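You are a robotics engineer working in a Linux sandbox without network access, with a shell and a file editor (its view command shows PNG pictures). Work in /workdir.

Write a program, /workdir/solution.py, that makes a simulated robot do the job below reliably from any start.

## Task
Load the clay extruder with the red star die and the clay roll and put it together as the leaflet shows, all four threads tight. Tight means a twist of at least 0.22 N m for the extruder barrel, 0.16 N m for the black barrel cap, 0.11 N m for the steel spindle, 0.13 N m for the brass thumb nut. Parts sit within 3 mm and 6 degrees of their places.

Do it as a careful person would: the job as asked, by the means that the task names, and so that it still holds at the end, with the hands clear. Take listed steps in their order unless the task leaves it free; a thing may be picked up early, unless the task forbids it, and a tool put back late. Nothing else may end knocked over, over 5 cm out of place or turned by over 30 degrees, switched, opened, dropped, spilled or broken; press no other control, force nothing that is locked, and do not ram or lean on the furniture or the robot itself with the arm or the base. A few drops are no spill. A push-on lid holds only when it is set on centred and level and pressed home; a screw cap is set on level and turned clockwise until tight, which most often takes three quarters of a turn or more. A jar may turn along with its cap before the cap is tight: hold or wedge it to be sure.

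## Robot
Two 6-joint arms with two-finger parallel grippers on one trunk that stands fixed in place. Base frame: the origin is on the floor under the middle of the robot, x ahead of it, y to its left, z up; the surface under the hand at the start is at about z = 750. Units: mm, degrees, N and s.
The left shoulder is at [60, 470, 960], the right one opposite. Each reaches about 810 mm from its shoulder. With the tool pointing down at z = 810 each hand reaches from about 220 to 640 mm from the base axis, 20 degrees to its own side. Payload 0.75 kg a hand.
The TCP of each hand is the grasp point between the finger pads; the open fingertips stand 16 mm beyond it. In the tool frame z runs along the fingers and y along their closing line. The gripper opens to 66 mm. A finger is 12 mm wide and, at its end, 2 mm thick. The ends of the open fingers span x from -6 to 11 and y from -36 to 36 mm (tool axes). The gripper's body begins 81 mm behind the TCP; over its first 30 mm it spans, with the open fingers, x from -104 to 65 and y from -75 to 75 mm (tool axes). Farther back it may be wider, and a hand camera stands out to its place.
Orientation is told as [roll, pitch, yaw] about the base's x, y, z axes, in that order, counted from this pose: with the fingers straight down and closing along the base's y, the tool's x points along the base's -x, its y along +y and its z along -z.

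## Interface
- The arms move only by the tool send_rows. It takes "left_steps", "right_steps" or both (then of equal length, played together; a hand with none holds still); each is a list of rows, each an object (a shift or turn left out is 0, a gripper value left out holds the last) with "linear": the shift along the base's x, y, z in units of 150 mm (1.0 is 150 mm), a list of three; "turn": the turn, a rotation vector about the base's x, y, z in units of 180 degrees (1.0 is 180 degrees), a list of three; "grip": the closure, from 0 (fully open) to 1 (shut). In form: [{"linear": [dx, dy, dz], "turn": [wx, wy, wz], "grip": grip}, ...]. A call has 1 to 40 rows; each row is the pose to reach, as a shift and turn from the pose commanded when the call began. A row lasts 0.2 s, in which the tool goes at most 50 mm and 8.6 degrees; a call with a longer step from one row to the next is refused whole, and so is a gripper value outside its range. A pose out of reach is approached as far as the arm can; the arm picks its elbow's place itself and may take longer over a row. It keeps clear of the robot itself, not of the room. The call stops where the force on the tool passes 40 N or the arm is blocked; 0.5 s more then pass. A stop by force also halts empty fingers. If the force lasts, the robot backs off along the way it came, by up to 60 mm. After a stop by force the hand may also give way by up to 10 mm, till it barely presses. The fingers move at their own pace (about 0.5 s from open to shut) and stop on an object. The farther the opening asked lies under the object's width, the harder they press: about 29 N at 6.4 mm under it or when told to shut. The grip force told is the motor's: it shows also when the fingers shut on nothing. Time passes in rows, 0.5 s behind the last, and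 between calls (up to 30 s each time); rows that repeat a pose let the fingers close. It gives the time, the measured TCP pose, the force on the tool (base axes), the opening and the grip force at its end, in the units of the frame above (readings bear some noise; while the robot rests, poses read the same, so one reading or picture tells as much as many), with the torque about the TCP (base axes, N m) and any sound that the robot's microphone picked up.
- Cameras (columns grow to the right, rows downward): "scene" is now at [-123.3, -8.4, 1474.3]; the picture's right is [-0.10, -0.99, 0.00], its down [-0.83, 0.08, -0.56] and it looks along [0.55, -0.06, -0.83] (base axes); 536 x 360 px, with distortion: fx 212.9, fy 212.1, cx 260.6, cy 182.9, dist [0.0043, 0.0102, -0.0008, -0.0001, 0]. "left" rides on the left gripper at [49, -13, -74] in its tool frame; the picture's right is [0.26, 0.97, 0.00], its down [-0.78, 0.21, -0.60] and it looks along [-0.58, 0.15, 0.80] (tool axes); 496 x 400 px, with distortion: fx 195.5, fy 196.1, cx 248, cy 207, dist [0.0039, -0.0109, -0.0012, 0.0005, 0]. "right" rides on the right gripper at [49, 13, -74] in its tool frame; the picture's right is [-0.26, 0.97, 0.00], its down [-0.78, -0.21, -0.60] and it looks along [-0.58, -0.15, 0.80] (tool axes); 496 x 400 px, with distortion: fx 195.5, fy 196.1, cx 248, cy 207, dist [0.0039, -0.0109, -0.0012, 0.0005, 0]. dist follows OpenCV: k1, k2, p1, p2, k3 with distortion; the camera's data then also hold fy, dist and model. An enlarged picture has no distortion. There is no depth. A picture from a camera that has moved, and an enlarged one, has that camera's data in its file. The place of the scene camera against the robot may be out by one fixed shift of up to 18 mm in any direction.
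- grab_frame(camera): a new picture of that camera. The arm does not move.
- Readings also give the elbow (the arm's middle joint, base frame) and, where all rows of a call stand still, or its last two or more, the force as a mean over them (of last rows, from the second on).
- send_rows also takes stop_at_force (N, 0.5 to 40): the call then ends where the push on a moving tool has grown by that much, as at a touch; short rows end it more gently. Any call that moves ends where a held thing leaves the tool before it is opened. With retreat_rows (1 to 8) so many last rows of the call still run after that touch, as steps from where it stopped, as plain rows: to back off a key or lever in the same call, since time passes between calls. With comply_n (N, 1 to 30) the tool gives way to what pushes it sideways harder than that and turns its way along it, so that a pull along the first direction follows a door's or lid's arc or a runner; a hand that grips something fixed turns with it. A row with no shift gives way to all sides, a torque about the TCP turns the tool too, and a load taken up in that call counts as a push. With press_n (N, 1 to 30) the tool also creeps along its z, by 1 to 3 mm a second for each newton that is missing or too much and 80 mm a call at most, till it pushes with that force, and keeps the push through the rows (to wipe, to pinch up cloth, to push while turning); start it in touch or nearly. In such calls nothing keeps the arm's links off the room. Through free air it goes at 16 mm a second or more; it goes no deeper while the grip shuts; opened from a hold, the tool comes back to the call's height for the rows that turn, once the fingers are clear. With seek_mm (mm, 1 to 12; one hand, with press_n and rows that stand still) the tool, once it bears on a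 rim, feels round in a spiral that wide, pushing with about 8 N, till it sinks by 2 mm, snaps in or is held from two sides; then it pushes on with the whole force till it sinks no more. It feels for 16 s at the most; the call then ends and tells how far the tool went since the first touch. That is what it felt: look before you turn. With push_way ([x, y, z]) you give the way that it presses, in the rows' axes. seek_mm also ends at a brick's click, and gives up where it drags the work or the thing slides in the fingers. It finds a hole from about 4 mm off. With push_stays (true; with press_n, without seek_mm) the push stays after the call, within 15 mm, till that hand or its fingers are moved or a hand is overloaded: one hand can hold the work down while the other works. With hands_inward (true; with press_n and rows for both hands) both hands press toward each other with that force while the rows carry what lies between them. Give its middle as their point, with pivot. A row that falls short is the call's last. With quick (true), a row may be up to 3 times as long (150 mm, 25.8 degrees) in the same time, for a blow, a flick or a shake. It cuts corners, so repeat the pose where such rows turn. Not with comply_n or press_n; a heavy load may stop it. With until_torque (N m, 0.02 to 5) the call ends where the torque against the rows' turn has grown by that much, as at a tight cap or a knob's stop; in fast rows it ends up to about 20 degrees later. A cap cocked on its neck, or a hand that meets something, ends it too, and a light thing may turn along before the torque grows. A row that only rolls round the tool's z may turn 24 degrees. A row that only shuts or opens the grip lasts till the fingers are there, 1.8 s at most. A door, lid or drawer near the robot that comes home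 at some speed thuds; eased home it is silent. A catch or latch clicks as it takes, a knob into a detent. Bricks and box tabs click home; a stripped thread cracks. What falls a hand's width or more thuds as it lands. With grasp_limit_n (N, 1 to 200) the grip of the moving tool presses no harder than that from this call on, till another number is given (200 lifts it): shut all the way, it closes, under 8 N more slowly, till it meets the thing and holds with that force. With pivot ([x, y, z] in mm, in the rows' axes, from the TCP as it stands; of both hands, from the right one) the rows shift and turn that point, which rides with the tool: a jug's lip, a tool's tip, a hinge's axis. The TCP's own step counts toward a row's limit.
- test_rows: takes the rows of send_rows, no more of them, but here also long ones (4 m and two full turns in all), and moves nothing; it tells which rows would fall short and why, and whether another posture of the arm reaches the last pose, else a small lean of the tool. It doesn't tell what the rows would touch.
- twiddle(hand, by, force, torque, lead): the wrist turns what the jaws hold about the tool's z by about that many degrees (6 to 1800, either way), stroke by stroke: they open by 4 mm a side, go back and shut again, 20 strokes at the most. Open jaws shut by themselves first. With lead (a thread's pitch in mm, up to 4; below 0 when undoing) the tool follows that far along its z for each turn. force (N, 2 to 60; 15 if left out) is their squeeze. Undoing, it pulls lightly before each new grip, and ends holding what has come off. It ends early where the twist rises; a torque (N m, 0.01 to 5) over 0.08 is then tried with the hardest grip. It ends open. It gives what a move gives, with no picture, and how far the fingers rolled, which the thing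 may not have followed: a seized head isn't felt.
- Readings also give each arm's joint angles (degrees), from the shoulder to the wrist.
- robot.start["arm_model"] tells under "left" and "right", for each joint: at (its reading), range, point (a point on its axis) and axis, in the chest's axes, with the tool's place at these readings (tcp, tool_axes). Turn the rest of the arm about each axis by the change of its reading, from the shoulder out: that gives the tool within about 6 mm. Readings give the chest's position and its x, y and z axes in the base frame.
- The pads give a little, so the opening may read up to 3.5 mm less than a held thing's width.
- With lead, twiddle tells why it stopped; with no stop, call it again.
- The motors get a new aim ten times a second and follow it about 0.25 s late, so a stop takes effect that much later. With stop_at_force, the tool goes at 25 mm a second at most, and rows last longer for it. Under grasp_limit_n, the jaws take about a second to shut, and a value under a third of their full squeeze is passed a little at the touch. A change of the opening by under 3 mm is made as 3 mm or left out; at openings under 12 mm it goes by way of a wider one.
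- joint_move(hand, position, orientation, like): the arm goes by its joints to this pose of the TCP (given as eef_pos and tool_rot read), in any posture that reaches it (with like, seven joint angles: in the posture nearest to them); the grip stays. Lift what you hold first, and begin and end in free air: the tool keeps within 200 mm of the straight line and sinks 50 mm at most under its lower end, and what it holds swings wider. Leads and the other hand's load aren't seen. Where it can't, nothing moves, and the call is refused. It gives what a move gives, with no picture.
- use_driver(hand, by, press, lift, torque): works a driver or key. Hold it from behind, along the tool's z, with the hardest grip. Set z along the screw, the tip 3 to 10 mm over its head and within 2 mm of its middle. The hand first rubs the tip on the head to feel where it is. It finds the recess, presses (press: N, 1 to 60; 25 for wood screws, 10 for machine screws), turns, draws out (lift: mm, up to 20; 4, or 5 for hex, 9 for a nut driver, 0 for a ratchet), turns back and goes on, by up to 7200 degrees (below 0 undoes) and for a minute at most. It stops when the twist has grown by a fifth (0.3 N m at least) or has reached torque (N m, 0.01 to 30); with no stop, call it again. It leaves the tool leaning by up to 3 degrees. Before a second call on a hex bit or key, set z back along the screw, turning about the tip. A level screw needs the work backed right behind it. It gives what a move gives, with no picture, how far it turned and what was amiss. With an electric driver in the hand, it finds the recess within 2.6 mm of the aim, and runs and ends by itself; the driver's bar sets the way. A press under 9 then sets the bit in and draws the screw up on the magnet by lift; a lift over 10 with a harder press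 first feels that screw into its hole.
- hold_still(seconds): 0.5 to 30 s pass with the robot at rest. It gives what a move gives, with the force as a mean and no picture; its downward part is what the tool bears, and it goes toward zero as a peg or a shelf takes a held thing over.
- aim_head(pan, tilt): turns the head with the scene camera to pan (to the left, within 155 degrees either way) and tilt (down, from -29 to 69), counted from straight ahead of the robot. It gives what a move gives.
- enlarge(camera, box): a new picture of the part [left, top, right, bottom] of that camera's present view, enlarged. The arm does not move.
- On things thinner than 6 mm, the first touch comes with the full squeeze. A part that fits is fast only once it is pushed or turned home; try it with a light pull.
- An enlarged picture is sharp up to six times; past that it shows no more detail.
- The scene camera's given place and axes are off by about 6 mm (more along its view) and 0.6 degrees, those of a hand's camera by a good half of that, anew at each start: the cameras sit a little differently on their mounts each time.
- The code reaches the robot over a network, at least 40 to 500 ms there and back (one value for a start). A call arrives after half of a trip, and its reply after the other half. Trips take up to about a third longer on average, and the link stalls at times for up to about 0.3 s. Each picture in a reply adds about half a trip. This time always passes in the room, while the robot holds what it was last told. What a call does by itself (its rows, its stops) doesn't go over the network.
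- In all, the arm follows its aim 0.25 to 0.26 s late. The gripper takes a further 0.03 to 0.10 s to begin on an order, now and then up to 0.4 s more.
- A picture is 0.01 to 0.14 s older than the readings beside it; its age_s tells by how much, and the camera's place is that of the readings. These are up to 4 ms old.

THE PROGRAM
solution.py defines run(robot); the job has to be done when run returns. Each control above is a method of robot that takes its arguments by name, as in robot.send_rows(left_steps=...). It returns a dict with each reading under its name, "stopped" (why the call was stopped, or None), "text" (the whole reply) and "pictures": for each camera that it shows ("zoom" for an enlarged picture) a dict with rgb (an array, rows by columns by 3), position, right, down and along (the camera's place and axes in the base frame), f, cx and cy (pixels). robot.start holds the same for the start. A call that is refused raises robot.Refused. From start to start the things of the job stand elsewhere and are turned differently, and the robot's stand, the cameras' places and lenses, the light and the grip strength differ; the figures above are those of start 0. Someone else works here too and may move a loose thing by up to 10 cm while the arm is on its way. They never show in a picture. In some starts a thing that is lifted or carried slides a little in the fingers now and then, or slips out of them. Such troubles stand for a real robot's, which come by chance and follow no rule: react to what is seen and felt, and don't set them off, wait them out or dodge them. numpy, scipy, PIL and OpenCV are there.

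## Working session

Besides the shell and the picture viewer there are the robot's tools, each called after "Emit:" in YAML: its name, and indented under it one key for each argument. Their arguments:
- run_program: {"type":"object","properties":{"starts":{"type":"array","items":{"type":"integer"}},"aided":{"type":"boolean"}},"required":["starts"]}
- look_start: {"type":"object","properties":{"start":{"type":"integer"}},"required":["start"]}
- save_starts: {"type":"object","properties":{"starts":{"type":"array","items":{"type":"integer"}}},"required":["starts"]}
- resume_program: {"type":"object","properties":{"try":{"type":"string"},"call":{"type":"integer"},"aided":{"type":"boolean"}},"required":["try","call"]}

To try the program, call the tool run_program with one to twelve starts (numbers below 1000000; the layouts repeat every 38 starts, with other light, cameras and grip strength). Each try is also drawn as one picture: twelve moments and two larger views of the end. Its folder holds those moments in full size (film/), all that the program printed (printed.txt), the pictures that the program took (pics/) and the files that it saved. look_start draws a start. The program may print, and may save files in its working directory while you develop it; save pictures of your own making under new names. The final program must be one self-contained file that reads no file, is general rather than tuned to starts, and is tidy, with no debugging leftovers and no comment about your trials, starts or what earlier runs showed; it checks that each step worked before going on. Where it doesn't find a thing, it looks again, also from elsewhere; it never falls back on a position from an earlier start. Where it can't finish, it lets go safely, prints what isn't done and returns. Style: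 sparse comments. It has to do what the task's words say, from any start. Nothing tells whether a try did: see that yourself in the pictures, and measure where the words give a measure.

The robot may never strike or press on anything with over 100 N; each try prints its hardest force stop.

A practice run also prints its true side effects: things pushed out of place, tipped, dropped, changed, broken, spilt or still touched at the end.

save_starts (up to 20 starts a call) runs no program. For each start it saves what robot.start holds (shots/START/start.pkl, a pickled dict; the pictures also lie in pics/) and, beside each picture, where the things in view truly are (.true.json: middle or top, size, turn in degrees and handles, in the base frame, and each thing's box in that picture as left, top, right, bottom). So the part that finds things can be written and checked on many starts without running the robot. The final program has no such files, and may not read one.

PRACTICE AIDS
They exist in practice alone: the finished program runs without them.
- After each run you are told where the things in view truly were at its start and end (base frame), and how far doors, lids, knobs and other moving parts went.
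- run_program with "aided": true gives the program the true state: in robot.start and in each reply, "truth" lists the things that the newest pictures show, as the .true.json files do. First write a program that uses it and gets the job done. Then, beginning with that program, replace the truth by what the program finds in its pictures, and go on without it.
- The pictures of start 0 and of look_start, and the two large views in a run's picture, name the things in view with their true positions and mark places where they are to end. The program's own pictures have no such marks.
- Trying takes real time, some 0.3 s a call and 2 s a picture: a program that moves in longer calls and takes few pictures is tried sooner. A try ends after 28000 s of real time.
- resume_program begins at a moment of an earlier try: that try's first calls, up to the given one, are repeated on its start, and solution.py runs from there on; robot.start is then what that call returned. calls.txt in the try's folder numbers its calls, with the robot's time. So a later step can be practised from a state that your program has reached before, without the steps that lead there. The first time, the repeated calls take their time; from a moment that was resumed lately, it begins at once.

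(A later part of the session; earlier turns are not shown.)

```bash
cd /workdir; cat dev/src/80_job.py
```

```text
# ---------------------------------------------------------------- the job

class Step:
    """Heights are those of the part's foot over the stand's: where it enters, is let go and ends.

    Fingers that come within `rim` of the axis land on the host. `slips` long strokes finish a slow-rising thread."""

    def __init__(self, kind, host, focus, entry, rest, seat, turns=0, torque=0.0, twists=(), slips=0, rim=0.0):
        self.kind, self.host, self.focus, self.rim = kind, host, block_corners(*focus), rim
        self.entry, self.rest, self.seat = entry, rest, seat
        self.turns, self.torque, self.twists, self.slips = turns, torque, twists, slips
        self.period = 90 if kind is HANDLE else kind.period


LEANS = (0, -15, 15, -28, -40, -52, -62, -75, -90)
STEPS = [Step(DIE, STAND, (-22, 22, -22, 22, 0, 19), 74, 66, 66, rim=23),
         Step(BARREL, DIE, (-20, 20, -20, 20, 65, 93), 84, 68, 62.2, 3, 0.22, grips(52, 13, 7, LEANS)),
         Step(CLAY, BARREL, (-15, 15, -15, 15, 50, 57), 154, 115, 84, rim=23),
         Step(PISTON, BARREL, (-15, 15, -15, 15, 10, 25), 154, 141.5, 140),
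         Step(CAP, BARREL, (-25, 25, -25, 25, 18, 41), 154, 149, 143, 3, 0.16, grips(48, 18, 9, LEANS)),
         Step(SPINDLE, CAP, (-16, 16, -16, 16, 36, 73), 183, 170.6, 164.6, 4, 0.11, grips(30, 43, 8, LEANS)),
         Step(HANDLE, SPINDLE, (-56, 56, -12, 12, 0, 13), 236.5, 213.5, 213.5),
         Step(NUT, SPINDLE, (-14, 14, -14, 14, 0, 14), 236.5, 231, 225, 6, 0.13, grips(27, 9, 5, LEANS), 3),
         Step(SLIDE, STAND, (-56, 56, -28, 28, 0, 17), 21, 12, 12)]
FOCUS = {STAND: block_corners(-35, 35, -30, 30, 55, 76), **{step.kind: step.focus for step in STEPS}}
STANDING = (0.2, 0.2, 2.5, 4, 4, 0.5)
RAILS = block_corners(-62, 62, -62, 62, 0, 22)
SLIDE_END = pose((0, -15, 0), (0, 0, 90))
SLIDE_WAYS = (((-80, 28), (-80, 8), (-45, 8), (-12, 8), (0, 0)), ((-98, 28), (-98, 15), (-45, 15), (6, 9), (0, 0)))


def groping(count, height):
    """Moves (x, y, z, twist) for a part caught at that height: a hop to the next spot of a spiral, and a rub there."""
    x, y = 1.05 * np.sqrt(count - 1) * np.array([np.cos(2.4 * count), np.sin(2.4 * count)])
    hop = [(x, y, height + z, 0) for z in (4, 4, 2, 0, -2)] if count > 1 else []
    turns = np.linspace(0, 2 * np.pi, 17)[1:]
    sway = 2.5 * np.sqrt(np.abs(np.sin(turns / 2)))
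    z, twist = max(height - 4.5, -4), min(3 + count, 6)
    return hop + [(x + r * np.cos(1.5 * a), y + r * np.sin(1.5 * a), z, twist * np.sin(2 * a))
                  for r, a in zip(sway, turns)]


class Job(Hands):
    def __init__(self, robot):
        super().__init__(robot)
        self.square, self.to_turn, self.signs, self.slips = 0.0, 0.0, 0, 0
        self.tried, self.unseen, self.felt = [], [], []

    def goal(self, kind, height):
        return self.room.places[STAND] @ shift(z=height) @ (SLIDE_END if kind is SLIDE else spin(2, self.square))

    def turned(self, tools, angle, centre=None):
        centre = self.room.places[STAND][:3, 3] if centre is None else centre
        return pose(centre) @ spin(2, angle) @ pose(-centre) @ tools

    # ------------------------------------------------------------ planning

    def placings(self, arm, grip, step):
        """How the arm can bring a part in this grip to its place, or None."""
        solids = self.room.obstacles(arm, [step.kind], parked=True)
        places = self.goal(step.kind, step.rest) @ spin(2, np.arange(0, 360, step.period or 6))
        tools = places @ grip.tool
        if step.kind is SLIDE:
            paths = np.array([[T @ shift(x, 0, z) @ grip.tool for x, z in way] for T, way in zip(places, SLIDE_WAYS)])
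            return self.stance(arm, grip, np.concatenate([paths, raised_by(tools, 8, 30)[:, None]], 1), solids, (0, 5))
        paths = np.stack([shift(z=step.entry - step.rest + 18) @ tools, tools, raised_by(tools, 20, 40)], 1)
        twisting = awkwardness(arm.postures(self.turned(tools, -45))).min(-1) if step.turns else 0.0
        return self.stance(arm, grip, paths, solids, 0.5 * np.minimum(twisting, 4))

    def ways_to_pick(self, place, choices):
        """(cost, stance) for each of the choices (cost, arm, grip) that can take a thing there, best first."""
        ways = [(cost, self.pickings(arm, grip, place)) for cost, arm, grip in choices]
        return sorted([(cost + stance.cost, stance) for cost, stance in ways if stance], key=first)

    def plan(self, step, straight=True):
        """How to take the part, if at all, and where to put it down first if it does not go straight to its place."""
        kind, place = step.kind, self.room.places[step.kind]
        anyhow = [(grip.cost + self.tried.count((arm, grip)), arm, grip) for arm in self.arms for grip in kind.grips]
        placings = [(cost, self.placings(arm, grip, step)) for cost, arm, grip in anyhow if grip not in kind.spare]
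        finals = sorted([(cost + 2 * s.cost, s.arm, s.grip) for cost, s in placings if s], key=first)
        if not finals:
            raise Trouble(f"neither hand can put the {kind.name} in its place")
        best = min([(cost, stance, None) for cost, stance in self.ways_to_pick(place, finals) if straight],
                   key=first, default=(np.inf, None, None))
        firsts = self.ways_to_pick(place, anyhow)[:8] if best[0] > finals[0][0] + 9 else []
        for extra, between in self.restings(kind) if firsts else ():
            downs = self.ways_to_pick(between, [(cost + extra + 4, s.arm, s.grip) for cost, s in firsts])
            if downs and downs[0][0] + finals[0][0] + 1 < best[0]:
                cost, down = downs[0]
                nexts = self.ways_to_pick(between, finals[:14])
                cost += nexts[0][0] if nexts else 60
                if cost < best[0]:
                    best = (cost, next(s for _, s in firsts if (s.arm, s.grip) == (down.arm, down.grip)), down)
        note("plan", kind, best[0], finals[0][0], *((best[1].arm.name, best[1].grip.pitch, best[1].grip.tool[:3, 3]) if best[1] else ()), best[2] and best[2].tools[-1][:3, 3])
        return best[1:]

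    def strokes(self, step):
        """The arm and grip with the longest easy stroke: a stance whose poses run clockwise."""
        best = None
        for arm, grip in itertools.product(self.arms, step.twists):
            solids = self.room.obstacles(arm, [step.kind], parked=True)
            tools = self.goal(step.kind, step.seat) @ spin(2, -np.arange(0, 360, 5)) @ grip.tool
            high = shift(z=step.rest - step.seat) @ tools
            postures = [arm.postures(T).swapaxes(0, 1) for T in (tools, high, raised_by(high, 20, 40))]
            for q, upper, away in zip(*postures):
                cost = np.maximum.reduce([awkwardness(q), awkwardness(upper), awkwardness(away)])
                cost[~(np.abs(np.roll(q, -1, 0) - q).max(1) < 14)] = np.inf
                good = np.isfinite(cost)
                if good.any():
                    cost[good] += np.where(self.room.arm_gaps(arm, q[good], grip.opening, solids) > 0.5, 0, np.inf)
                for count in (25, 19, 15, 11, 8, 6):
                    runs = (np.arange(72)[:, None] + np.arange(count)) % 72
                    total = cost[runs].max(1) + grip.cost / 2 + 45 / count + self.tried.count((arm, grip))
                    if total.min() < (np.inf if best is None else best.cost):
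                        run = runs[total.argmin()]
                        best = Stance(arm, grip, total.min(), tools[run], q[run])
        if best is None:
            raise Trouble(f"neither hand can turn the {step.kind.name}")
        note("strokes", best.arm.name, best.grip.pitch, best.cost, 5 * len(best.tools) - 5, best.joints[0], best.joints[-1])
        return best

    # ------------------------------------------------------------ looking at the assembly

    def find_axis(self, arm, kind, near):
        """Looks at a part of the assembly and moves the whole to where that is seen."""
        self.viewpoint(arm, kind, FOCUS[kind], near)
        place, middle = self.room.places[kind], FOCUS[kind].mean(0)
        support, seen = self.look(arm, kind, [place], 7, FOCUS[kind]).find(kind.shape, [place], 7, STANDING)
        if support < 0.45:
            raise Trouble(f"the {kind.name} is not where it should be")
        self.move_assembly(shift(*(carry(seen, middle) - carry(place, middle))[:2]))

    def find_rails(self, arm, near):
        """Fits the stand's foot, and makes sure at which end of the rails the stop is."""
        self.viewpoint(arm, STAND, RAILS, near)
        stand = self.room.places[STAND]
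        look = self.look(arm, STAND, [stand], 9, RAILS)
        support, seen = look.find(STAND.shape, [stand @ spin(2, yaw) for yaw in (0, -2, 2, -4, 4)], 7, STANDING)
        if support < 0.45:
            raise Trouble("the stand's rails are not to be seen")
        self.move_assembly(seen @ inv(stand))
        if self.perched is None and faces_back(look.view, look.screens, seen):
            self.room.places[STAND] = seen @ spin(2, 180)
            raise Trouble("the stand faces the other way")

    def find_square(self, arm):
        """Sees how the spindle's square is turned."""
        look = self.look(arm, SPINDLE, [self.room.places[SPINDLE]], 2, SQUARE.corners)
        _, place = look.fit(SPINDLE.shape, self.room.places[SPINDLE], (0.2, 0.2, 0.2, 1, 1, 1), (1.5, 0.8, 0.45))
        fits = [look.fit(SQUARE, place @ spin(2, yaw), (0.1, 0.1, 8, 0.6, 0.6, 0.6), (1, 0.6, 0.4, 0.25, 0.25))
                for yaw in range(0, 90, 6)]
        support, seen = max(fits, key=first)
        note("square", support, wrap(heading((inv(self.goal(SPINDLE, 0)) @ seen)[:3, 0]), 90), heading(seen[:3, 0]), truth(self, SPINDLE))
        if support > 0.6:
            self.square += wrap(heading((inv(self.goal(SPINDLE, 0)) @ seen)[:3, 0]), 90)

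    def find_slide(self):
        """(support, pose) of the slide near the rails, by what it hides of the stand and the board."""
        place = self.room.places[STAND]
        look = self.look(self.head, STAND, [place], 25, RAILS)
        look.screens = self.room.things([STAND, SLIDE])
        view, stand = look.view, look.find(STAND.shape, [place], 5, STANDING)[1]
        points = carry(stand, plane_grid((70, 115), 1.0, 13.0)).reshape(-1, 3)
        on_board = (np.abs(carry(inv(self.board.frame), points)[:, :2]) < BOARD_HALF - 12).all(1)
        points = points[on_board & in_sight(view, points, look.screens + [(STAND.shape, stand)])]
        pale = view.sample(view.project(points)[None], paints(view.rgb, self.board.colour(view))["pale"])[0]

        def covered(T):
            return pale[SLIDE.shape.hides(carry(inv(T), points), carry(inv(T), view.eye), -0.6)]

        def merit(T):
            """What the picture leaves open goes by where the slide was pushed to."""
            return np.sum(covered(T) - 0.4) - 4 * min(SLIDE.distance(T, home), 10)

        seen = home = stand @ shift(z=12) @ SLIDE_END
        along, aside = [shift(x) for x in range(-45, 10)], [shift(y=y) for y in range(-8, 9)]
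        turns, finely = spin(2, np.arange(-12, 12.1, 1.5)), [shift(x / 2) for x in range(-8, 9)]
        for moves in (along, turns, aside, turns, aside, finely):
            seen = max((seen @ move for move in moves), key=merit)
        return covered(seen).sum() / max(len(covered(seen)), 500), place @ inv(stand) @ seen

    def hues(self, view, T):
        """The log ratios red/green and green/blue over a patch round this pose, by the scene camera."""
        return true_tones(view.sample(view.project(carry(T, plane_grid((9, 9), 1.0, 0.0)))), self.board.wood)[1:]

    def seen_in_place(self, step):
        """(support, pose) of a part on the assembly by the scene camera; clay and piston are told by colour alone."""
        kind, goal = step.kind, self.goal(step.kind, step.seat)
        if kind is SLIDE:
            return self.find_slide()
        if kind in (CLAY, PISTON):
            barrel = self.room.places[BARREL]
            red, yellow = self.hues(self.look(self.head, BARREL, [barrel], 0).view, barrel @ shift(z=92))
            return np.mean((yellow > red / 5.5) & (yellow < red) if kind is CLAY else yellow >= red), goal
        goal = self.room.places[kind] if kind in self.built else goal
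        turns = range(0, kind.period or 1, 5)
        guesses = [goal @ pose((0, 0, z), (0, 0, yaw)) for z in (0, -2, 2, 4, 6, 8, 10, 12) for yaw in turns]
        look = self.look(self.head, kind, guesses, 5)
        support, seen = look.find(kind.shape, guesses, 1.5, (0.5, 0.5, 3, 0.7, 0.7, 2))
        if kind is DIE:
            support *= np.mean(self.hues(look.view, seen @ shift(z=18))[0] > 0.15)
        return support, seen

    def check_not_fallen(self, kind, found, least=0.6):
        """A part that should be in its place but is more clearly found elsewhere is loose again."""
        note("fallen?", kind, found[0], least)
        if found[0] > least:
            self.built.remove(kind)
            self.room.places[kind] = found[1]
            raise Trouble(f"the {kind.name} did not stay in its place")

    def inspect(self, step):
        """Checks that a part which the hand has left is in its place."""
        kind = step.kind
        self.survey()
        support, seen = self.seen_in_place(step)
        off = inv(self.goal(kind, step.seat)) @ seen
        note("inspect", kind, support, off[:3, 3], heading(off[:, 0]), truth(self, kind))
        askew = kind is SLIDE and (not -2.2 < off[0, 3] < 4 or abs(off[1, 3]) > 3.5 or abs(heading(off[:, 0])) > 6)
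        if support < 0.5:
            self.check_not_fallen(kind, self.seek(kind))
            self.unseen.append(kind)
        elif askew or off[2, 3] > {DIE: 5.5, HANDLE: 6.5}.get(kind, np.inf):
            self.built.remove(kind)
            self.room.places[kind], self.perched = seen, kind if off[0, 3] > -38 else None
            raise Trouble(f"the {kind.name} is not seated")

    def take_stock(self, step):
        """After a mishap the part may have fallen off its place, or into it."""
        kind, survey = step.kind, self.survey()
        if kind in self.built:
            support = self.seen_in_place(step)[0]
            found = self.seek(kind) if support < 0.6 else survey.find(kind)
            self.check_not_fallen(kind, found, min(support + 0.1, 0.6) if step.turns else 0.6)
        elif kind is not self.perched and survey.scores.get(kind, 0.0) < 0.6:
            support, seen = self.seen_in_place(step)
            note("in place?", kind, support)
            if support > 0.66:
                self.count_in(step, seen if kind is HANDLE else self.goal(kind, step.seat))

    def count_in(self, step, place):
        self.built.append(step.kind)
        self.room.places[step.kind] = place @ shift(z=step.seat - (inv(self.room.places[STAND]) @ place)[2, 3])
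        self.to_turn, self.felt, self.signs, self.slips = 360.0 * step.turns, [0.0, 0.0], 0, 0

    # ------------------------------------------------------------ putting in

    def placing(self, arm, grip, step):
        stance = self.placings(arm, grip, step)
        if stance is None:
            raise Trouble(f"the {step.kind.name} cannot be put in place as it is held")
        return stance

    def fetch(self, step):
        """Takes the part in a grip in which it can go in, by way of the board if need be; gives the arm."""
        kind = step.kind
        for _ in range(4):
            score = self.survey().scores.get(kind, 0.0)
            if kind is not self.perched and score < (0.55 if len(self.tried) > 1 else 0.3):
                score, place = self.seek(kind)
                if score < 0.35:
                    raise Trouble(f"the {kind.name} is nowhere to be seen")
                self.room.places[kind] = place
            taking, down = self.plan(step)
            if taking is None:
                self.scrape_clear(kind)
                continue
            self.tried.append((taking.arm, taking.grip))
            if down is None and kind is SLIDE:
                self.make_way(taking.arm)
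                self.find_rails(taking.arm, self.placing(taking.arm, taking.grip, step).joints[0])
            self.pick(taking)
            if down is None:
                return taking.arm
            self.put_down(down)
        raise Trouble(f"no good grip on the {kind.name} was found")

    def bring(self, arm, step):
        """Takes the held part to just before its place; gives the tool's poses on the way in."""
        if step.kind is not SLIDE:
            self.find_axis(arm, step.host, self.placing(arm, arm.held, step).joints[0])
        if step.kind is HANDLE:
            self.find_square(arm)
        stance = self.placing(arm, arm.held, step)
        note("placing", stance.cost, stance.joints[1])
        self.go(arm, stance.joints[0])
        self.check_hold(arm)
        return stance.tools[:-1] @ inv(stance.grip.tool) @ arm.held.tool

    def insert(self, arm, tool, depth):
        """Lowers the held part by `depth` to the tool's pose, groping where it catches; gives that pose as felt."""
        foot = inv(arm.held.tool)[:3, 3]

        def off():
            return carry(arm.tool, foot) - carry(tool, foot)

        for above, stride in ((8, 6), (4, 3)):
            if off()[2] > depth + above + 1:
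                arm.line(nudged(tool, (0, 0, depth + above)), stride)
        arm.settle(nudged(tool, (0, 0, depth + 2.5)), 0.9, foot)
        note("over", off(), turn_between(tool, arm.tool))
        catches, lowest = 0, off()[2]
        home, inside = min(depth / 4, 3), 4 if arm.held.kind is HANDLE else max(depth - 5, 4)
        while lowest > 1.2 and catches < (1 if lowest < home else 2 if lowest < 2.5 else 4 if lowest < inside else 14):
            if catches:
                moves = groping(catches, lowest)
            else:
                moves = [(0, 0, z, 0) for z in np.linspace(lowest, max(lowest - 7, -3), 4)[1:]]
            arm.trace([nudged(tool, move[:3], move[3] * UP, carry(tool, foot)) for move in moves])
            note("down", catches, off(), turn_between(tool, arm.tool), arm.reading("force"))
            if off()[2] > max(lowest - 1.5, 1.2):
                catches += 1
                continue
            lowest = off()[2]
            if catches:
                tool = nudged(tool, off() * [0.8, 0.8, 0], turn_between(tool, arm.tool) * UP, carry(tool, foot))
            catches = 0
        return tool

    @staticmethod
    def let_settle(arm):
        """Opens the fingers for a moment, so that the part lies flat on what is under it."""
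        arm.relax()
        arm.follow([arm.width + 7, 0])
        if not arm.held.fits(arm.width):
            raise Trouble(f"the fingers lost the {arm.held.kind.name}")

    def draw_out(self, arm, way):
        for T in way[:-1][1::-1]:
            arm.line(T, 8)
            if norm((T - arm.tool)[:3, 3]) > 14:
                self.abandon(arm, "does not come out again")

    def push_slide(self, arm, way):
        """Takes the slide in just over the rails, sets it down and pushes it to the stop midway between them."""
        stand, foot = self.room.places[STAND], inv(arm.held.tool)[:3, 3]
        aside, onward = stand[:3, 0], stand[:3, 1]
        for number, T in enumerate(way[1:4]):
            arm.line(T, 7)
            if norm((T - arm.tool)[:2, 3]) > 10:
                self.draw_out(arm, way)
                raise Trouble("the slide catches on its way in")
            if number < 2:
                arm.settle(T, 1.8, foot, 0.5)
        lift = way[3][2, 3] - way[4][2, 3]
        tool = self.insert(arm, nudged(way[3], -lift * UP), lift - 3.5)
        self.let_settle(arm)
        reached = steer = 0.0
        for pushed in range(0, 38, 4):
            shares = np.r_[np.linspace(0, 1, 9)[1:], 1]
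            sways = steer + 1.5 * np.sin(2 * np.pi * shares) * (pushed < 8)
            arm.trace([nudged(tool, (pushed + 4 * share) * onward + sway * aside - 2 * UP)
                       for share, sway in zip(shares, sways)])
            before, reached = reached, (arm.tool - tool)[:3, 3] @ onward
            steer = np.clip(steer - 0.9 * (inv(stand) @ arm.carried)[0, 3], -3.5, 3.5)
            note("slide", pushed + 4, reached, (inv(self.room.places[STAND]) @ arm.carried)[:3, 3], arm.reading("force"), truth(self, SLIDE))
            if pushed and reached < before + 1.5 and (reached < pushed - 9 or norm(arm.reading("force")) > 24):
                break
        arm.trace(2 * [nudged(tool, (reached + 5.5) * onward + steer * aside - UP)])
        return way[-1]

    def is_in(self, arm, step, goal, depth):
        """Whether the part in the fingers has gone far enough to be let go."""
        if not arm.held.fits(arm.width):
            self.abandon(arm, "has slid in the fingers")
        if step.kind is not SLIDE:
            self.measure_hold(arm, 0.22 if step.kind is PISTON else 0.1)
        off = inv(goal) @ arm.carried
        tilt = angle_between(off[:3, 2], UP)
        note("rest", off[:3, 3], tilt, truth(self, step.kind))
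        if step.kind is SLIDE and abs(off[0, 3]) > 10:
            return False
        return off[2, 3] < np.clip(0.48 * depth, 3.5, 6) and tilt < 11

    def put_in(self, arm, step):
        kind = step.kind
        for _ in range(3):
            way, depth = self.bring(arm, step), step.entry - step.rest
            fingers = carry(arm.held.tool, hand_points(arm.width)[0])
            short = depth - fingers[norm(fingers[:, :2]) < step.rim, 2].min(initial=depth)
            note("short", short)
            if kind is SLIDE:
                tool = self.push_slide(arm, way)
            else:
                tool = self.insert(arm, shift(z=short) @ way[-1], depth - short)
                arm.relax()
            goal = tool @ inv(arm.held.tool)
            if self.is_in(arm, step, goal, depth - short):
                break
            self.draw_out(arm, way)
        else:
            raise Trouble(f"the {kind.name} does not go in")
        width, middle = arm.width + 9 if kind is PISTON else arm.held.opening, carry(arm.carried, kind.shape.middle)
        arm.held = None
        self.count_in(step, goal)
        if step.turns:
            self.room.places[kind] = goal
            self.start_thread(arm, middle)
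        elif kind is SLIDE:
            arm.grip(width)
        self.let_go(arm, width)

    # ------------------------------------------------------------ screwing

    def swing_path(self, arm, q, tool, start, end, centre=None):
        """Postures for the tool turned about the assembly's axis, as far as the arm can follow."""
        path = []
        for T in self.turned(tool, np.linspace(start, end, int(abs(end - start) / 7.6) + 2)[1:], centre):
            last, q = q, arm.posture_near(T, q)
            if not (np.isfinite(awkwardness(q)) and np.abs(q - last).max() < 30):
                break
            path.append(q)
        return path or [arm.joints]

    def start_thread(self, arm, centre):
        """Turns the part a little in the grip that brought it, as far as there is room."""
        before = arm.tool
        path = [arm.joints] + self.swing_path(arm, arm.joints, shift(z=-2) @ before, 0, -75, centre)
        gaps = self.room.arm_gaps(arm, path, arm.width + 16, self.room.obstacles(arm, self.built))
        arm.follow(path[:np.r_[gaps < min(gaps[0] - 1, 4), True].argmax()])
        self.to_turn += turn_between(before, arm.tool)[2]

    def thread_height(self, step):
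        return step.seat + (step.rest - step.seat) * max(self.to_turn, 0) / (360 * step.turns)

    def turns_due(self, step, span, slip):
        """Long strokes while the thread is known to run free, then short ones till the twist is felt."""
        while self.signs < (1 if step.slips else 3):
            if self.to_turn < -500:
                self.to_turn = 0.0
                raise Trouble(f"the {step.kind.name} does not get tight")
            yield min(self.to_turn - 20, span) if self.to_turn > 40 and self.felt[-1] < step.torque else 10.0
            self.signs += self.signs_of_twist(step) if self.to_turn < -25 else 0
        while self.slips < step.slips:
            self.slips += 1
            yield min(span, slip)

    def screw(self, step):
        kind, stance = step.kind, self.strokes(step)
        arm, grip, span = stance.arm, stance.grip, 5.0 * (len(stance.tools) - 1)
        self.tried.append((arm, grip))
        self.make_way(arm)
        arm.grip(grip.opening)
        start = inv(self.goal(kind, step.seat)) @ stance.tools[0]
        self.room.places[kind] = self.goal(kind, self.thread_height(step))
        self.find_axis(arm, kind, stance.joints[0])
        tool = self.room.places[kind] @ start
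        self.go(arm, arm.line_path(raised_by(tool, 20, 40), stance.joints[0], 99)[-1])
        arm.line(raised_by(tool, 3, 3), 8)
        arm.settle(tool, 2.0, upright=0.6)
        angle, lift, felt, free = 0.0, 0.0, self.felt, 3 * [arm.IDLE_TORQUE]
        for turn in self.turns_due(step, span, min(25 + 0.4 * abs(grip.pitch), 42)):
            path = []
            if angle == 0 or angle + turn > span or self.slips:
                tool = self.goal(kind, self.thread_height(step) + lift) @ start
                path = self.swing_path(arm, arm.joints, tool, -angle, 0)
                path, angle = [grip.opening] + path + path[-1:] + [0], 0.0
            q = path[-2] if path else arm.joints
            turning = self.swing_path(arm, q, shift(z=-1.5) @ tool, -angle, -angle - turn)
            arm.follow(path + turning + 2 * turning[-1:])
            if not grip.fits(arm.width):
                raise Trouble(f"the {kind.name} is not between the fingers")
            angle, self.to_turn = angle + turn, self.to_turn - turn
            off = (arm.tool - self.turned(self.goal(kind, self.thread_height(step)) @ start, -angle))[:3, 3]
            if path:
                lift = np.clip(lift - 0.4 * off[2], -5, 5)
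            if turn > 40 and self.to_turn > 0:  # fingers that grip short of the axis push the stand on
                closing = arm.tool[:3, 1]
                self.move_assembly(shift(*max(off @ closing - 2, 0) * closing[:2]))
            if self.to_turn < -25 and norm(off[:2]) > (6 if self.slips else 10):
                break  # so tight that the stand goes along
            torque = arm.reading("ft_torque")[2]
            felt.append(torque - np.median(free))
            if felt[-1] < 0.4 * step.torque + 0.03 and self.to_turn > 0:
                free.append(torque)
            note("stroke", self.to_turn, arm.width, torque, felt[-1], off, truth(self, kind, arm.name) if self.to_turn < 25 else "")
        note("free", np.median(free))
        arm.grip(grip.opening)
        self.let_go(arm, grip.opening)
        self.to_turn, self.room.places[kind] = 0.0, self.goal(kind, step.seat)
        if kind is SPINDLE:
            self.find_axis(arm, kind, arm.joints)
            self.find_square(arm)

    def signs_of_twist(self, step):
        """3 if the last torques plainly show a tight thread, 1 if they point to it. They ebb before they are read."""
        needed, felt = step.torque, self.felt
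        if felt[-1] > 2 * needed + 0.15:
            return 3
        return int((len(felt) > 5 and np.mean(felt[-4:]) > needed + 0.04)
                   or (len(felt) > 12 and np.mean(felt[-10:]) > 0.6 * needed and max(felt[-10:]) > needed + 0.03)
                   or (self.to_turn < -300 and np.mean(felt[-25:]) > 0.35 * needed))

    # ------------------------------------------------------------ the steps as wholes

    def teeters(self, kind):
        """Whether a round part lies on its side at the table's rim, from where a jolt could roll it to the floor."""
        place = self.room.places.get(kind)
        if place is None or kind.period or abs(place[2, 2]) > 0.5:
            return False
        return carry(inv(self.board.frame) @ place, kind.shape.middle)[0] < 3 - BOARD_HALF[0]

    def secure(self, step):
        """Moves a teetering part onto the board."""
        def attempt(again):
            if again:
                self.free_hands()
            self.survey()
            if self.teeters(step.kind):
                taking, down = self.plan(step, straight=False)
                if down is None:
                    raise Trouble(f"the {step.kind.name} cannot be moved to a safer spot")
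                self.tried.append((taking.arm, taking.grip))
                self.pick(taking)
                self.put_down(down)

        self.tried = []
        with contextlib.suppress(Trouble):
            retrying(attempt, range(3))
        self.free_hands()

    def finish(self, step):
        """Does a step, anew after each mishap."""
        def attempt(again):
            if again:
                self.free_hands()
                self.take_stock(step)
            if step.kind not in self.built:
                self.put_in(self.fetch(step), step)
            if step.turns:
                self.screw(step)
            self.inspect(step)

        self.tried, self.blanks = [], []
        retrying(attempt, range(9))


def run(robot):
    job, to_do = Job(robot), list(STEPS)
    try:
        job.get_ready()
        for step in STEPS:
            if job.teeters(step.kind):
                job.secure(step)
        while to_do:
            job.finish(to_do[0])
            del to_do[0]
        if job.unseen:
            print(f"All steps were made, but not seen in place: {', '.join(kind.name for kind in job.unseen)}.")
        else:
            print("The extruder is loaded and put together.")
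    except Trouble as trouble:
        print(f"Stopped, because {trouble}. Not done: {', '.join(step.kind.name for step in to_do)}.")
    if job.room is not None:
        with contextlib.suppress(Trouble):
            job.free_hands()
```

View /workdir/runs/069_start381/film.png

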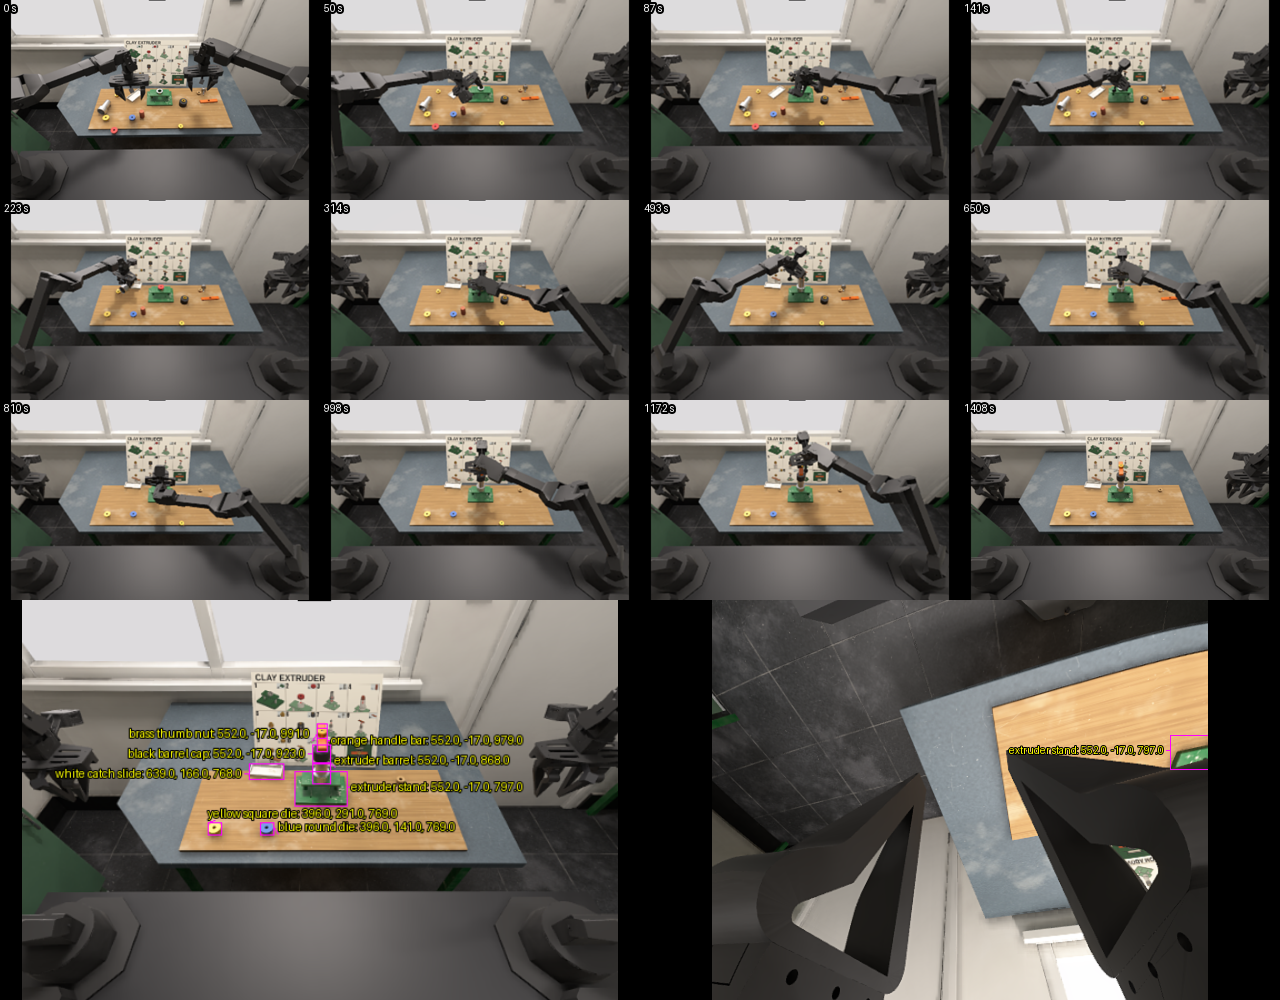

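```bash
cd /workdir; cat dev/src/70_hands.py
```

```text
# ---------------------------------------------------------------- looking, reaching and gripping

RETREATS = ((20, 45, 0), (35, 30, 0), (45, 0, 0), (5, 50, 0), (25, 15, 0), (10, 20, 50), (5, 0, 70), (0, 30, 0),
            (15, 0, 0))
LIFTS = ((50, 0, 0), (45, 20, 0), (30, 0, 0), (25, 35, 0), (12, 0, 100))


def awkwardness(q):
    """What a posture costs; infinite where the arm cannot hold it."""
    with np.errstate(invalid="ignore", divide="ignore"):
        cost = (np.abs(q[..., 3]) / 120 + np.abs(q[..., 5]) / 240 + 25 / np.abs(q[..., 4]) + 20 / (q[..., 2] - 12)
                + 0.22 * np.maximum(39 - q[..., 2], 0) + 2 * ~within_limits(q, 9))
        return np.where(within_limits(q) & (np.abs(q[..., 4]) > 7) & (q[..., 2] > 23), cost, np.inf)


def nearest_turn(tools, T):
    return tools[np.einsum("nij,ij->n", tools[:, :3, :3], T[:3, :3]).argmax()]


def raised_by(tools, height, back=0.0):
    """Tool poses drawn back along the fingers and lifted within the plane between them."""
    closing = tools[..., :3, 1]
    moved = tools.copy()
    moved[..., :3, 3] += height * unit(UP - closing * closing[..., 2:]) - back * tools[..., :3, 2]
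    return moved


def sided_nut(view, place):
    """The nut's pose, or that turned over: its hole is chamfered at the foot, and its thread takes from there only."""
    eye = carry(inv(place), view.eye) - NUT.shape.middle
    facing, away = [place, place @ pose((0, 0, 13), (0, 180, 0))][::1 if eye[2] > 0 else -1]
    rim, face = (tones(view.sample(view.project(carry(facing, circle(r, 13, 48)[None, :, :3]))))[0] for r in (4.3, 5.9))
    note("chamfer", np.abs(rim - face).mean(), eye)
    return place if abs(eye[2]) < 0.25 * norm(eye) else away if np.abs(rim - face).mean() > 0.125 else facing


class Stance:
    """Tool poses that an arm can take one after the other, with the postures for them."""

    def __init__(self, arm, grip, cost, tools, joints):
        self.arm, self.grip, self.cost, self.tools, self.joints = arm, grip, cost, tools, joints


class Hands:
    """What both arms do with the things in the room."""

    def __init__(self, robot):
        self.link = Link(robot)
        self.head = Head(self.link)
        self.arms = Arm(self.link, "left"), Arm(self.link, "right")
        self.board = self.room = self.taken = self.perched = None
        self.built, self.sighted, self.blanks = [], {}, []

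    # ------------------------------------------------------------ getting ready

    def get_ready(self):
        retrying(self.start, (50, 56, 44, 50))

    def start(self, tilt):
        for arm in self.arms:
            if self.room is None:
                arm.swing(arm.home)
            else:
                self.park(arm)
        self.link.call("aim_head", pan=0, tilt=tilt)
        self.head.correction = np.eye(4)
        self.board = Board(self.head)
        self.room, self.built = Room(self.board.frame, self.arms), []
        self.survey(self.board.tiles)
        for arm in self.arms:
            self.calibrate(arm)
            self.park(arm)

    def over_board(self, arm, reach, swing, z, tilt=0, lean=0, roll=0):
        """Takes the hand over the board if it can get there."""
        swing += (arm.side * -self.board.frame[1, 3]) / 12
        out = pose(shoulder(arm.side) * [1, 1, 0], (0, 0, -arm.side * swing))
        turn = spin(1, tilt) @ spin(0, arm.side * lean) @ TOOL_DOWN @ spin(2, arm.side * roll)
        q = np.clip(arm.postures(out @ shift(reach, 0, z) @ turn)[0], JOINT_LOW + 8, JOINT_HIGH - 8)
        free = np.isfinite(q).all() and self.room.arm_gaps(arm, q, arm.width, self.room.obstacles(arm))[0] > 14
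        if free:
            self.go(arm, q)
            arm.rest()
        return free

    def calibrate(self, arm):
        """The hand's camera finds itself over the board from many postures."""
        arm.sightings = []
        for lookout in ((400, 35, 950, 0, 0, 0), (480, 50, 940, -25, 0, 70), (430, 25, 930, 10, 15, -80),
                        (500, 45, 960, 0, -15, 150), (620, 55, 940, -40, 0, -150), (520, 30, 920, -15, 25, 30),
                        (450, 55, 930, -10, -25, -40), (500, 45, 915, 0, 0, -130), (600, 50, 930, -40, -10, 110),
                        (560, 45, 950, -55, 0, 175), (540, 35, 940, -35, 0, 0), (470, 45, 950, -20, 10, -10)):
            if self.over_board(arm, *lookout):
                found = self.board.locate(arm.wide(), len(arm.sightings) < 3)
                note("cal", arm.name, None if found is None else np.r_[turn_between(arm.camera_now(), found[0]), found[0][:3, 3] - arm.camera_now()[:3, 3]])
                if found is not None:
                    arm.learn(*found)
        if len(arm.sightings) < 5:
            raise Trouble(f"the {arm.name} camera cannot find itself over the board")

    # ------------------------------------------------------------ finding things

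    def surveyor(self, tiles):
        view = top_view(tiles, self.board.frame)
        return Survey(self.room, view, self.board.colour(view))

    def move_assembly(self, change):
        for kind in self.built:
            self.room.places[kind] = change @ self.room.places[kind]

    def survey(self, tiles=None):
        """Finds the stand and the loose things with the scene camera."""
        if tiles is None:
            self.make_way(self.head)
            tiles = self.board.tiles_of(self.head)
        survey, places = self.surveyor(tiles), self.room.places
        if not self.built:
            survey.find_leaflet()
            score, stand = survey.find(STAND)
            note("survey", STAND, score, stand)
            if score < 0.4:
                raise Trouble("the stand is not to be seen")
            places[STAND], self.built = stand @ spin(2, 180 * faces_back(survey.view, [], stand)), [STAND]
        else:
            survey.screens += [(kind.shape, places[kind]) for kind in self.built[1:]]
            score, stand = survey.judge(STAND, places[STAND])
            del survey.screens[len(self.room.fixed):]
            if score < 0.45:
                score, stand = survey.find(STAND)
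            note("survey", STAND, score, stand)
            if score > 0.4:
                moved = inv(places[STAND]) @ stand
                moved = shift(*moved[:2, 3]) @ spin(2, wrap(heading(moved[:, 0]), 180))
                self.move_assembly(places[STAND] @ moved @ inv(places[STAND]))
        kept = {kind: T for kind, T in places.items() if kind in self.built or kind is self.perched}
        for kind, T in kept.items():
            survey.explain(kind.shape, T)
        found = survey.find_all([kind for kind in LOOSE if kind not in kept], 0.3)
        for kind, T in self.sighted.items():
            if kind in found and kind.distance(T, found[kind]) < 20:
                found[kind] = T
        self.room.places = {**kept, **found}
        return survey

    def seek(self, kind):
        """(score, pose) of a thing sought all over the table and on the stand, at last through the hands' cameras."""
        best = (0.0, None)
        for camera, swing in [(self.head, None)] + list(itertools.product(self.arms, (55, 25))):
            if best[0] > 0.6:
                break
            known = self.room.things([kind, STAND]) + self.blanks
            if swing is not None:
                self.make_way(camera)
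                if not self.over_board(camera, 390, swing, 1040, -12):
                    continue
                known += finger_screens(camera.tool, camera.width)
            survey = self.surveyor(self.board.tiles_of(camera, wide=True))
            survey.screens.append((STAND.shape, self.room.places[STAND]))
            for shape, T in known:
                survey.explain(shape, T)
            best = max(best, survey.find(kind), key=first)
            note("seek", kind, best[0])
        return best

    def screens(self, arm, but=(), tool=None):
        tool = arm.tool if tool is None else tool
        solids = finger_screens(tool, arm.width) + self.room.things(but)
        if arm.held is not None and arm.held.kind not in but:
            solids.append((arm.held.kind.shape, tool @ inv(arm.held.tool)))
        return solids

    def look(self, camera, kind, places, span, focus=None):
        """An enlarged picture that takes in a thing, or a part of it, within span of these places."""
        points = np.concatenate([carry(T, kind.shape.corners if focus is None else focus) for T in places])
        points = np.concatenate([points + span * way for way in np.r_[np.eye(3), -np.eye(3)[:2]]])
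        if camera is self.head:
            return Look(camera.close_up(points) or camera.wide(), self.room.things([kind]))
        camera.rest()
        view, screens = camera.close_up(points) or camera.wide(), self.screens(camera, [kind])
        if camera.held is not None and camera.held.kind is kind:
            return Look(view, screens, view.pose[:3, 2], camera.tool[:3, :3])
        return Look(view, screens)

    def viewpoint(self, arm, kind, focus, near):
        """Goes to a posture close to the given one from which the hand's camera sees that part of the thing."""
        T = self.room.places[kind]
        middle = carry(T, focus.mean(0))
        edges = kind.shape.edges[:, :3]
        edges = carry(T, edges[((edges >= focus.min(0)) & (edges <= focus.max(0))).all(1)][::3])
        facing = heading(arm.tool_at(near)[:3, 2] + 0.1 * unit(middle - shoulder(arm.side)))
        tools = []
        for turn, down, aside, low, distance in itertools.product(
                (0, -25, 25), (25, 40, 55), (0, -30, 30), (0, 15, 28), (105, 140, 190)):
            sight = spin(2, facing + turn)[:3, :3] @ spin(1, down)[:3, 0]
            level = spin(2, facing + turn + aside) @ spin(1, down - low - 53) @ TOOL_DOWN
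            tools.append(pose(middle - sight * distance - level[:3, :3] @ arm.mount[:3, 3]) @ level)
        tools = np.array(tools)
        q = arm.postures(tools)
        cost = awkwardness(q) + np.nan_to_num(np.abs(q - near) @ [2, 2, 2, 1, 1, 1]) / 100
        cost += norm(tools[:, :3, 3] - middle)[:, None] / 60
        solids, lens, best = self.room.obstacles(arm), copy.copy(arm.lens), (np.inf, None)
        for index in zip(*np.unravel_index(np.argsort(cost, axis=None), cost.shape)):
            if cost[index] >= best[0]:
                break
            tool = tools[index[0]]
            lens.pose = tool @ arm.mount
            if lens.margin(lens.project(middle)) < 45:
                continue
            total = cost[index] + 8 * (1 - in_sight(lens, edges, self.screens(arm, [kind], tool)).mean())
            if total < best[0] and self.room.arm_gaps(arm, q[index], arm.width, solids, arm.load())[0] > 8:
                total += 0 if self.room.passable(arm, near, q[index], [near, q[index]], 10) else 4
                best = min(best, (total, q[index]), key=first)
        if best[1] is None:
            raise Trouble(f"no place from which to look at the {kind.name}")
        arm.trail.append(near)
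        self.go(arm, best[1])

    def refit(self, look, kind, place):
        """(support, pose) of a thing thought to lie there; where it fits badly, other ways of lying are tried."""
        shape, middle = kind.shape, carry(place, kind.shape.middle)
        flat = self.room.edge_near(middle, shape.radius + 5) is None and kind is not self.perched
        tilt = 0.3 if flat and abs(place[2, 2]) > 0.99 else 5
        yaws = (0,) if kind.upright(place) else (0, -3, 3, -6, 6, -10, 10)
        guesses = [nudged(place, turn=(0, 0, yaw), about=middle) for yaw in yaws]
        best = look.find(shape, guesses, 12, (tilt, tilt, 4, 5, 5, 0.8 if flat else 3))
        propped = [kind.resting(tilt) for tilt in range(12, 180, 13)]
        for rests, tips, enough, least in ((kind.rests, (-9, 8, 16, 25, 35, 46), 0.85, 0.6), (propped, (), 0.55, 0.7)):
            if best[0] < enough and kind is not self.perched:
                guesses = kind.lyings(middle, rests)
                guesses += self.room.tipped(guesses, middle, shape.radius + 5, tips)
                guesses = [shift(z=-self.room.clearance(shape, T)[0]) @ T for T in guesses]
                other = look.find(shape, guesses, 15, (5, 5, 5, 5, 5, 1 if flat else 2))
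                best = other if other[0] > max(best[0] + 0.1, least) else best
        return best

    def sight(self, arm, kind):
        """Finds a loose thing anew with the hand's camera; tells whether it is where it was thought to be."""
        place, rival = self.room.places.pop(kind), LOOKALIKES.get(kind)
        self.sighted.pop(kind, None)
        look = self.look(arm, kind, [place], 14)
        support, seen = self.refit(look, kind, place)
        if rival is not None and rival not in self.built:
            rival_support, rival_seen = self.refit(look, rival, place)
            if rival_support > max(support + 0.04, 0.6):
                if rival in self.room.places:
                    self.room.places[kind] = self.room.places[rival]
                self.room.places[rival] = self.sighted[rival] = rival_seen
                raise Trouble(f"that is the {rival.name}, not the {kind.name}")
        if support < 0.5:
            self.perched = None
            self.blanks.append((kind.shape, place))
            raise Trouble(f"the {kind.name} is not where it was")
        self.room.places[kind] = self.sighted[kind] = seen = sided_nut(look.view, seen) if kind is NUT else seen
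        return kind.distance(seen, place) < 8 and angle_between(seen[:3, 2], place[:3, 2]) < 5

    # ------------------------------------------------------------ moving

    def stance(self, arm, grip, paths, solids, extra=0.0):
        """The best of these paths of tool poses, or None."""
        q = np.moveaxis(arm.postures(paths), 2, 1)
        cost = awkwardness(q).max(-1) + np.reshape(extra, (-1, 1))
        with np.errstate(invalid="ignore"):
            cost += 1.2 * (np.abs(q[:, :, 0, 3] - arm.joints[3]) > 120)
            cost[~(np.abs(np.diff(q, axis=2)).max((2, 3)) < 55)] = np.inf
        best = None
        for index in zip(*np.unravel_index(np.argsort(cost, axis=None), cost.shape)):
            if cost[index] >= (np.inf if best is None else best.cost):
                break
            gap = self.room.arm_gaps(arm, q[index], grip.opening, solids).min()
            total = cost[index] + 0.5 * max(3 - gap, 0) + 3 * max(-gap, 0)
            if gap > (-6 if grip is arm.held else -3) and (best is None or total < best.cost):
                best = Stance(arm, grip, total, paths[index[0]], q[index])
        return best

    def go(self, arm, q):
        for stop in self.room.route(arm, q):
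            arm.trail.append(arm.joints)
            arm.swing(stop)

    def park(self, arm):
        if not arm.parked:
            self.go(arm, arm.home)

    def make_way(self, camera):
        for arm in self.arms:
            if arm is not camera:
                self.park(arm)

    def back_off(self, arm, moves):
        """Draws the hand away by the freest of the moves (up, back, level back); tells how far it fell short."""
        solids, tool, ways = self.room.obstacles(arm), arm.tool, []
        for rank, (height, back, level) in enumerate(moves):
            raised = raised_by(tool, height, back)
            try:
                path = arm.line_path(raised, arm.joints, 8)
                path += arm.line_path(nudged(raised, -level * unit(tool[:3, 2] * [1, 1, 0])), path[-1], 8)
            except Trouble:
                continue
            gaps = self.room.arm_gaps(arm, path, arm.width, solids, arm.load())
            crowding = -2 * min(gaps.min(), 0) - 0.8 * min(gaps[-1], 12)
            ways.append((rank / 2 + crowding + min(awkwardness(np.array(path)).max(), 20) / 2, path))
        if not ways:
            return 0.0
        path = min(ways, key=first)[1]
        arm.follow(path)
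        return norm((arm.tool_at(path[-1]) - arm.tool)[:3, 3])

    # ------------------------------------------------------------ taking and leaving

    def pickings(self, arm, grip, place):
        """How the arm can come to this grip on a thing at that place, or None."""
        kind = grip.kind
        tools = place @ kind.turns @ grip.tool
        paths = np.stack([raised_by(tools, 20, 40), raised_by(tools, 12), tools], 1)
        solids = self.room.obstacles(arm, [kind], parked=True) + [(kind.shape, place)]
        return self.stance(arm, grip, paths, solids, angle_between(tools[:, :3, 2], -UP) / 60)

    def pick(self, stance):
        arm, grip, kind = stance.arm, stance.grip, stance.grip.kind
        self.make_way(arm)
        arm.grip(grip.opening)
        self.go(arm, stance.joints[0])
        for _ in range(2):
            if self.sight(arm, kind):
                break
            stance = self.pickings(arm, grip, self.room.places[kind])
            if stance is None:
                raise Trouble(f"the {kind.name} needs another grip")
            self.go(arm, stance.joints[0])
        turns = spin(2, np.arange(0, 360, kind.period or 1))
        tool = nearest_turn(self.sighted.pop(kind) @ turns @ grip.tool, stance.tools[-1])
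        above = 6 if kind is SLIDE and kind is self.perched else 12
        arm.line(raised_by(tool, 1.5 * above))
        arm.settle(raised_by(tool, above), 1.5)
        arm.line(raised_by(tool, 2), 5)
        arm.settle(tool, 1.2, upright=0.6)
        self.perched = None
        arm.grip(0, grasp_limit_n=kind.squeeze)
        note("shut", arm.width, arm.reading("gripper_force"))
        if not -6 < arm.width - grip.width < 2.5:
            raise Trouble(f"the fingers missed the {kind.name}")
        arm.held, self.taken = grip.measured(arm.tool, tool @ inv(grip.tool)), stance
        del self.room.places[kind]
        self.lift(arm)
        self.check_hold(arm)

    def scrape_clear(self, kind):
        """Draws a thing away from an edge under which it lies too close for a finger."""
        corners, ways = carry(self.room.places[kind], kind.shape.corners), []
        edge = self.room.edge_near(corners.mean(0), kind.shape.radius)
        beyond = np.zeros(1) if edge is None else carry(inv(edge), corners)[:, 0]
        for arm, blade in itertools.product(self.arms, BLADES if beyond.min() < 11 and beyond.mean() > 0 else ()):
            paths = [[edge @ shift(x, 0, z) @ turn @ blade.tool for x, z in ((-14, 30), (-14, 2), (10, 2))]
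                     for turn in spin(2, np.arange(0, 360, 30))]
            ways.append(self.stance(arm, blade, np.array(paths), self.room.obstacles(arm, [kind], True), blade.cost))
        if not any(ways):
            raise Trouble(f"neither hand can take the {kind.name}")
        stance = min(filter(None, ways), key=lambda way: way.cost)
        arm, tool = stance.arm, stance.tools[1]
        self.make_way(arm)
        arm.grip(0)
        self.go(arm, stance.joints[0])
        arm.settle(nudged(tool, 4 * UP), 1.5, upright=0.6)
        stroke = [(0, 0), (0, -3), (0, -6), *((x, -6) for x in range(0, 25, 2)), (24, -6), (19, 5), (14, 20), (14, 35)]
        arm.trace([nudged(tool, x * edge[:3, 0] + z * UP) for x, z in stroke])
        arm.grip(Arm.OPEN)
        self.sighted.pop(kind, None)

    def lift(self, arm):
        short = self.back_off(arm, LIFTS)
        note("lift", short)
        if short > 18:
            self.abandon(arm, "does not come free")

    def measure_hold(self, arm, doubt=0.1):
        """Sees how the thing sits in the fingers; tells whether it could. A large slip has to be seen more clearly."""
        kind, best = arm.held.kind, (0.0, None)
        slight = [(angle, 0) for angle in (0, -4, 4, -9, 9)]
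        large = [*itertools.product((0, -4, 4), (0, -4, 4, -8, 8)), *itertools.product(range(-60, 61, 5), [0])]
        for slips, span, handicap in ((slight, 5, 0.0), (large, 14, doubt)):
            if best[0] < 0.8:
                along, closing, pads = arm.camera_now()[:3, 2], arm.tool[:3, 1], arm.tool[:3, 3]
                guesses = [nudged(arm.carried, depth * along, angle * closing, pads) for angle, depth in slips]
                look = self.look(arm, kind, guesses, span)
                support, place = look.find(kind.shape, guesses, span, (2.5, 5, 2.5, 2.5, 1.2, 2.5))
                best = max(best, (support - handicap, arm.held.measured(arm.tool, place)), key=first)
        if best[0] > 0.52:
            arm.held = best[1]
        return best[0] > 0.52

    def check_hold(self, arm):
        """The slide is seen end on, where edges behind it can feign a slip: that has to show from two places."""
        arm.rest()
        before = arm.held
        if not (before.fits(arm.width) and self.measure_hold(arm)):
            raise Trouble(f"the {before.kind.name} is not in the fingers as it should be")
        if before.kind is SLIDE and before.slip(arm.held) > 6:
            slipped, arm.held = arm.held, before
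            self.back_off(arm, LIFTS[2:4])
            arm.held = min(arm.held, slipped, key=before.slip) if self.measure_hold(arm) else slipped
            note("slip?", before.slip(slipped), before.slip(arm.held))

    def let_go(self, arm, width):
        arm.relax()
        if arm.held is not None:
            self.room.places[arm.held.kind] = arm.carried
        arm.grip(width, grasp_limit_n=200)
        arm.held = None
        self.back_off(arm, RETREATS)

    def abandon(self, arm, reason):
        """Leaves the held thing where it is, rather than drag on what it is caught in."""
        grip = arm.held
        self.let_go(arm, grip.opening)
        raise Trouble(f"the {grip.kind.name} {reason}")

    def restings(self, kind):
        """(cost, pose) for the ways in which a thing can rest at free spots that are handy for both arms."""
        spots = carry(self.board.frame, plane_grid(BOARD_HALF - 35, 25.0, 12.0).reshape(-1, 3))
        room = self.room.gaps(spots[:, None], kind.shape.radius, self.room.fixed + self.room.things([kind]), 120.0)
        reach = np.maximum(*(norm((spots - shoulder(arm.side))[:, :2]) for arm in self.arms))
        cost = np.where(room > 5, reach - 3 * np.minimum(room, 45), np.inf)
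        for _ in range(7):
            if np.isfinite(cost).any():
                spot = spots[cost.argmin()]
                cost[norm(spots - spot) < 60] = np.inf
                for rank, rest in enumerate(kind.firm_rests):
                    for yaw in [0] if kind.upright(rest) else range(0, kind.period or 360, 30):
                        yield 2.0 * rank, pose(spot - [0, 0, 12], (0, 0, yaw)) @ rest

    def put_down(self, stance):
        """Makes up for a slip in the fingers, unless that would take the hand into something."""
        arm, planned, kind = stance.arm, stance.tools[-1], stance.grip.kind
        self.go(arm, arm.posture_near(nudged(planned, (0, 0, 35)), stance.joints[-1]))
        self.measure_hold(arm)
        turns = spin(2, np.arange(0, 360, kind.period or 1))
        tool = nearest_turn(planned @ inv(stance.grip.tool) @ turns @ arm.held.tool, planned)
        q = arm.posture_near(tool, stance.joints[-1])
        if np.isnan(q).any() or self.room.arm_gaps(arm, q, arm.width, self.room.obstacles(arm))[0] < -8:
            tool = nudged(planned, -min(self.room.clearance(kind.shape, planned @ inv(arm.held.tool))[0], 0) * UP)
            note("put down as planned", tool[2, 3] - planned[2, 3])
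        arm.line(nudged(tool, (0, 0, 12)), 8)
        arm.settle(nudged(tool, (0, 0, 8)), 2.0)
        for depth in (1.5, 2.5, 4):
            arm.line(nudged(tool, (0, 0, -depth)), 3)
            if arm.tool[2, 3] < tool[2, 3] + 1:
                break
        self.let_go(arm, stance.grip.opening)

    def lay_aside(self, arm):
        self.lift(arm)
        ways = [(cost, self.pickings(arm, arm.held, place)) for cost, place in self.restings(arm.held.kind)]
        self.put_down(min([(cost + s.cost, s) for cost, s in ways if s], key=first, default=(0, self.taken))[1])

    def free_hand(self, arm, tries):
        """Puts down what is still held, unless it is stuck, and draws the hand back."""
        for _ in range(2):
            if arm.held is not None:
                arm.rest()
                if arm.width < 4:
                    arm.held = None
                else:
                    with contextlib.suppress(Trouble):
                        self.lay_aside(arm)
        if arm.held is not None or (tries < 3 and not arm.parked):
            self.let_go(arm, min(arm.width + 16, Arm.OPEN))
        self.park(arm)

    def free_hands(self):
        for arm in self.arms:
            retrying(functools.partial(self.free_hand, arm), range(5))
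```

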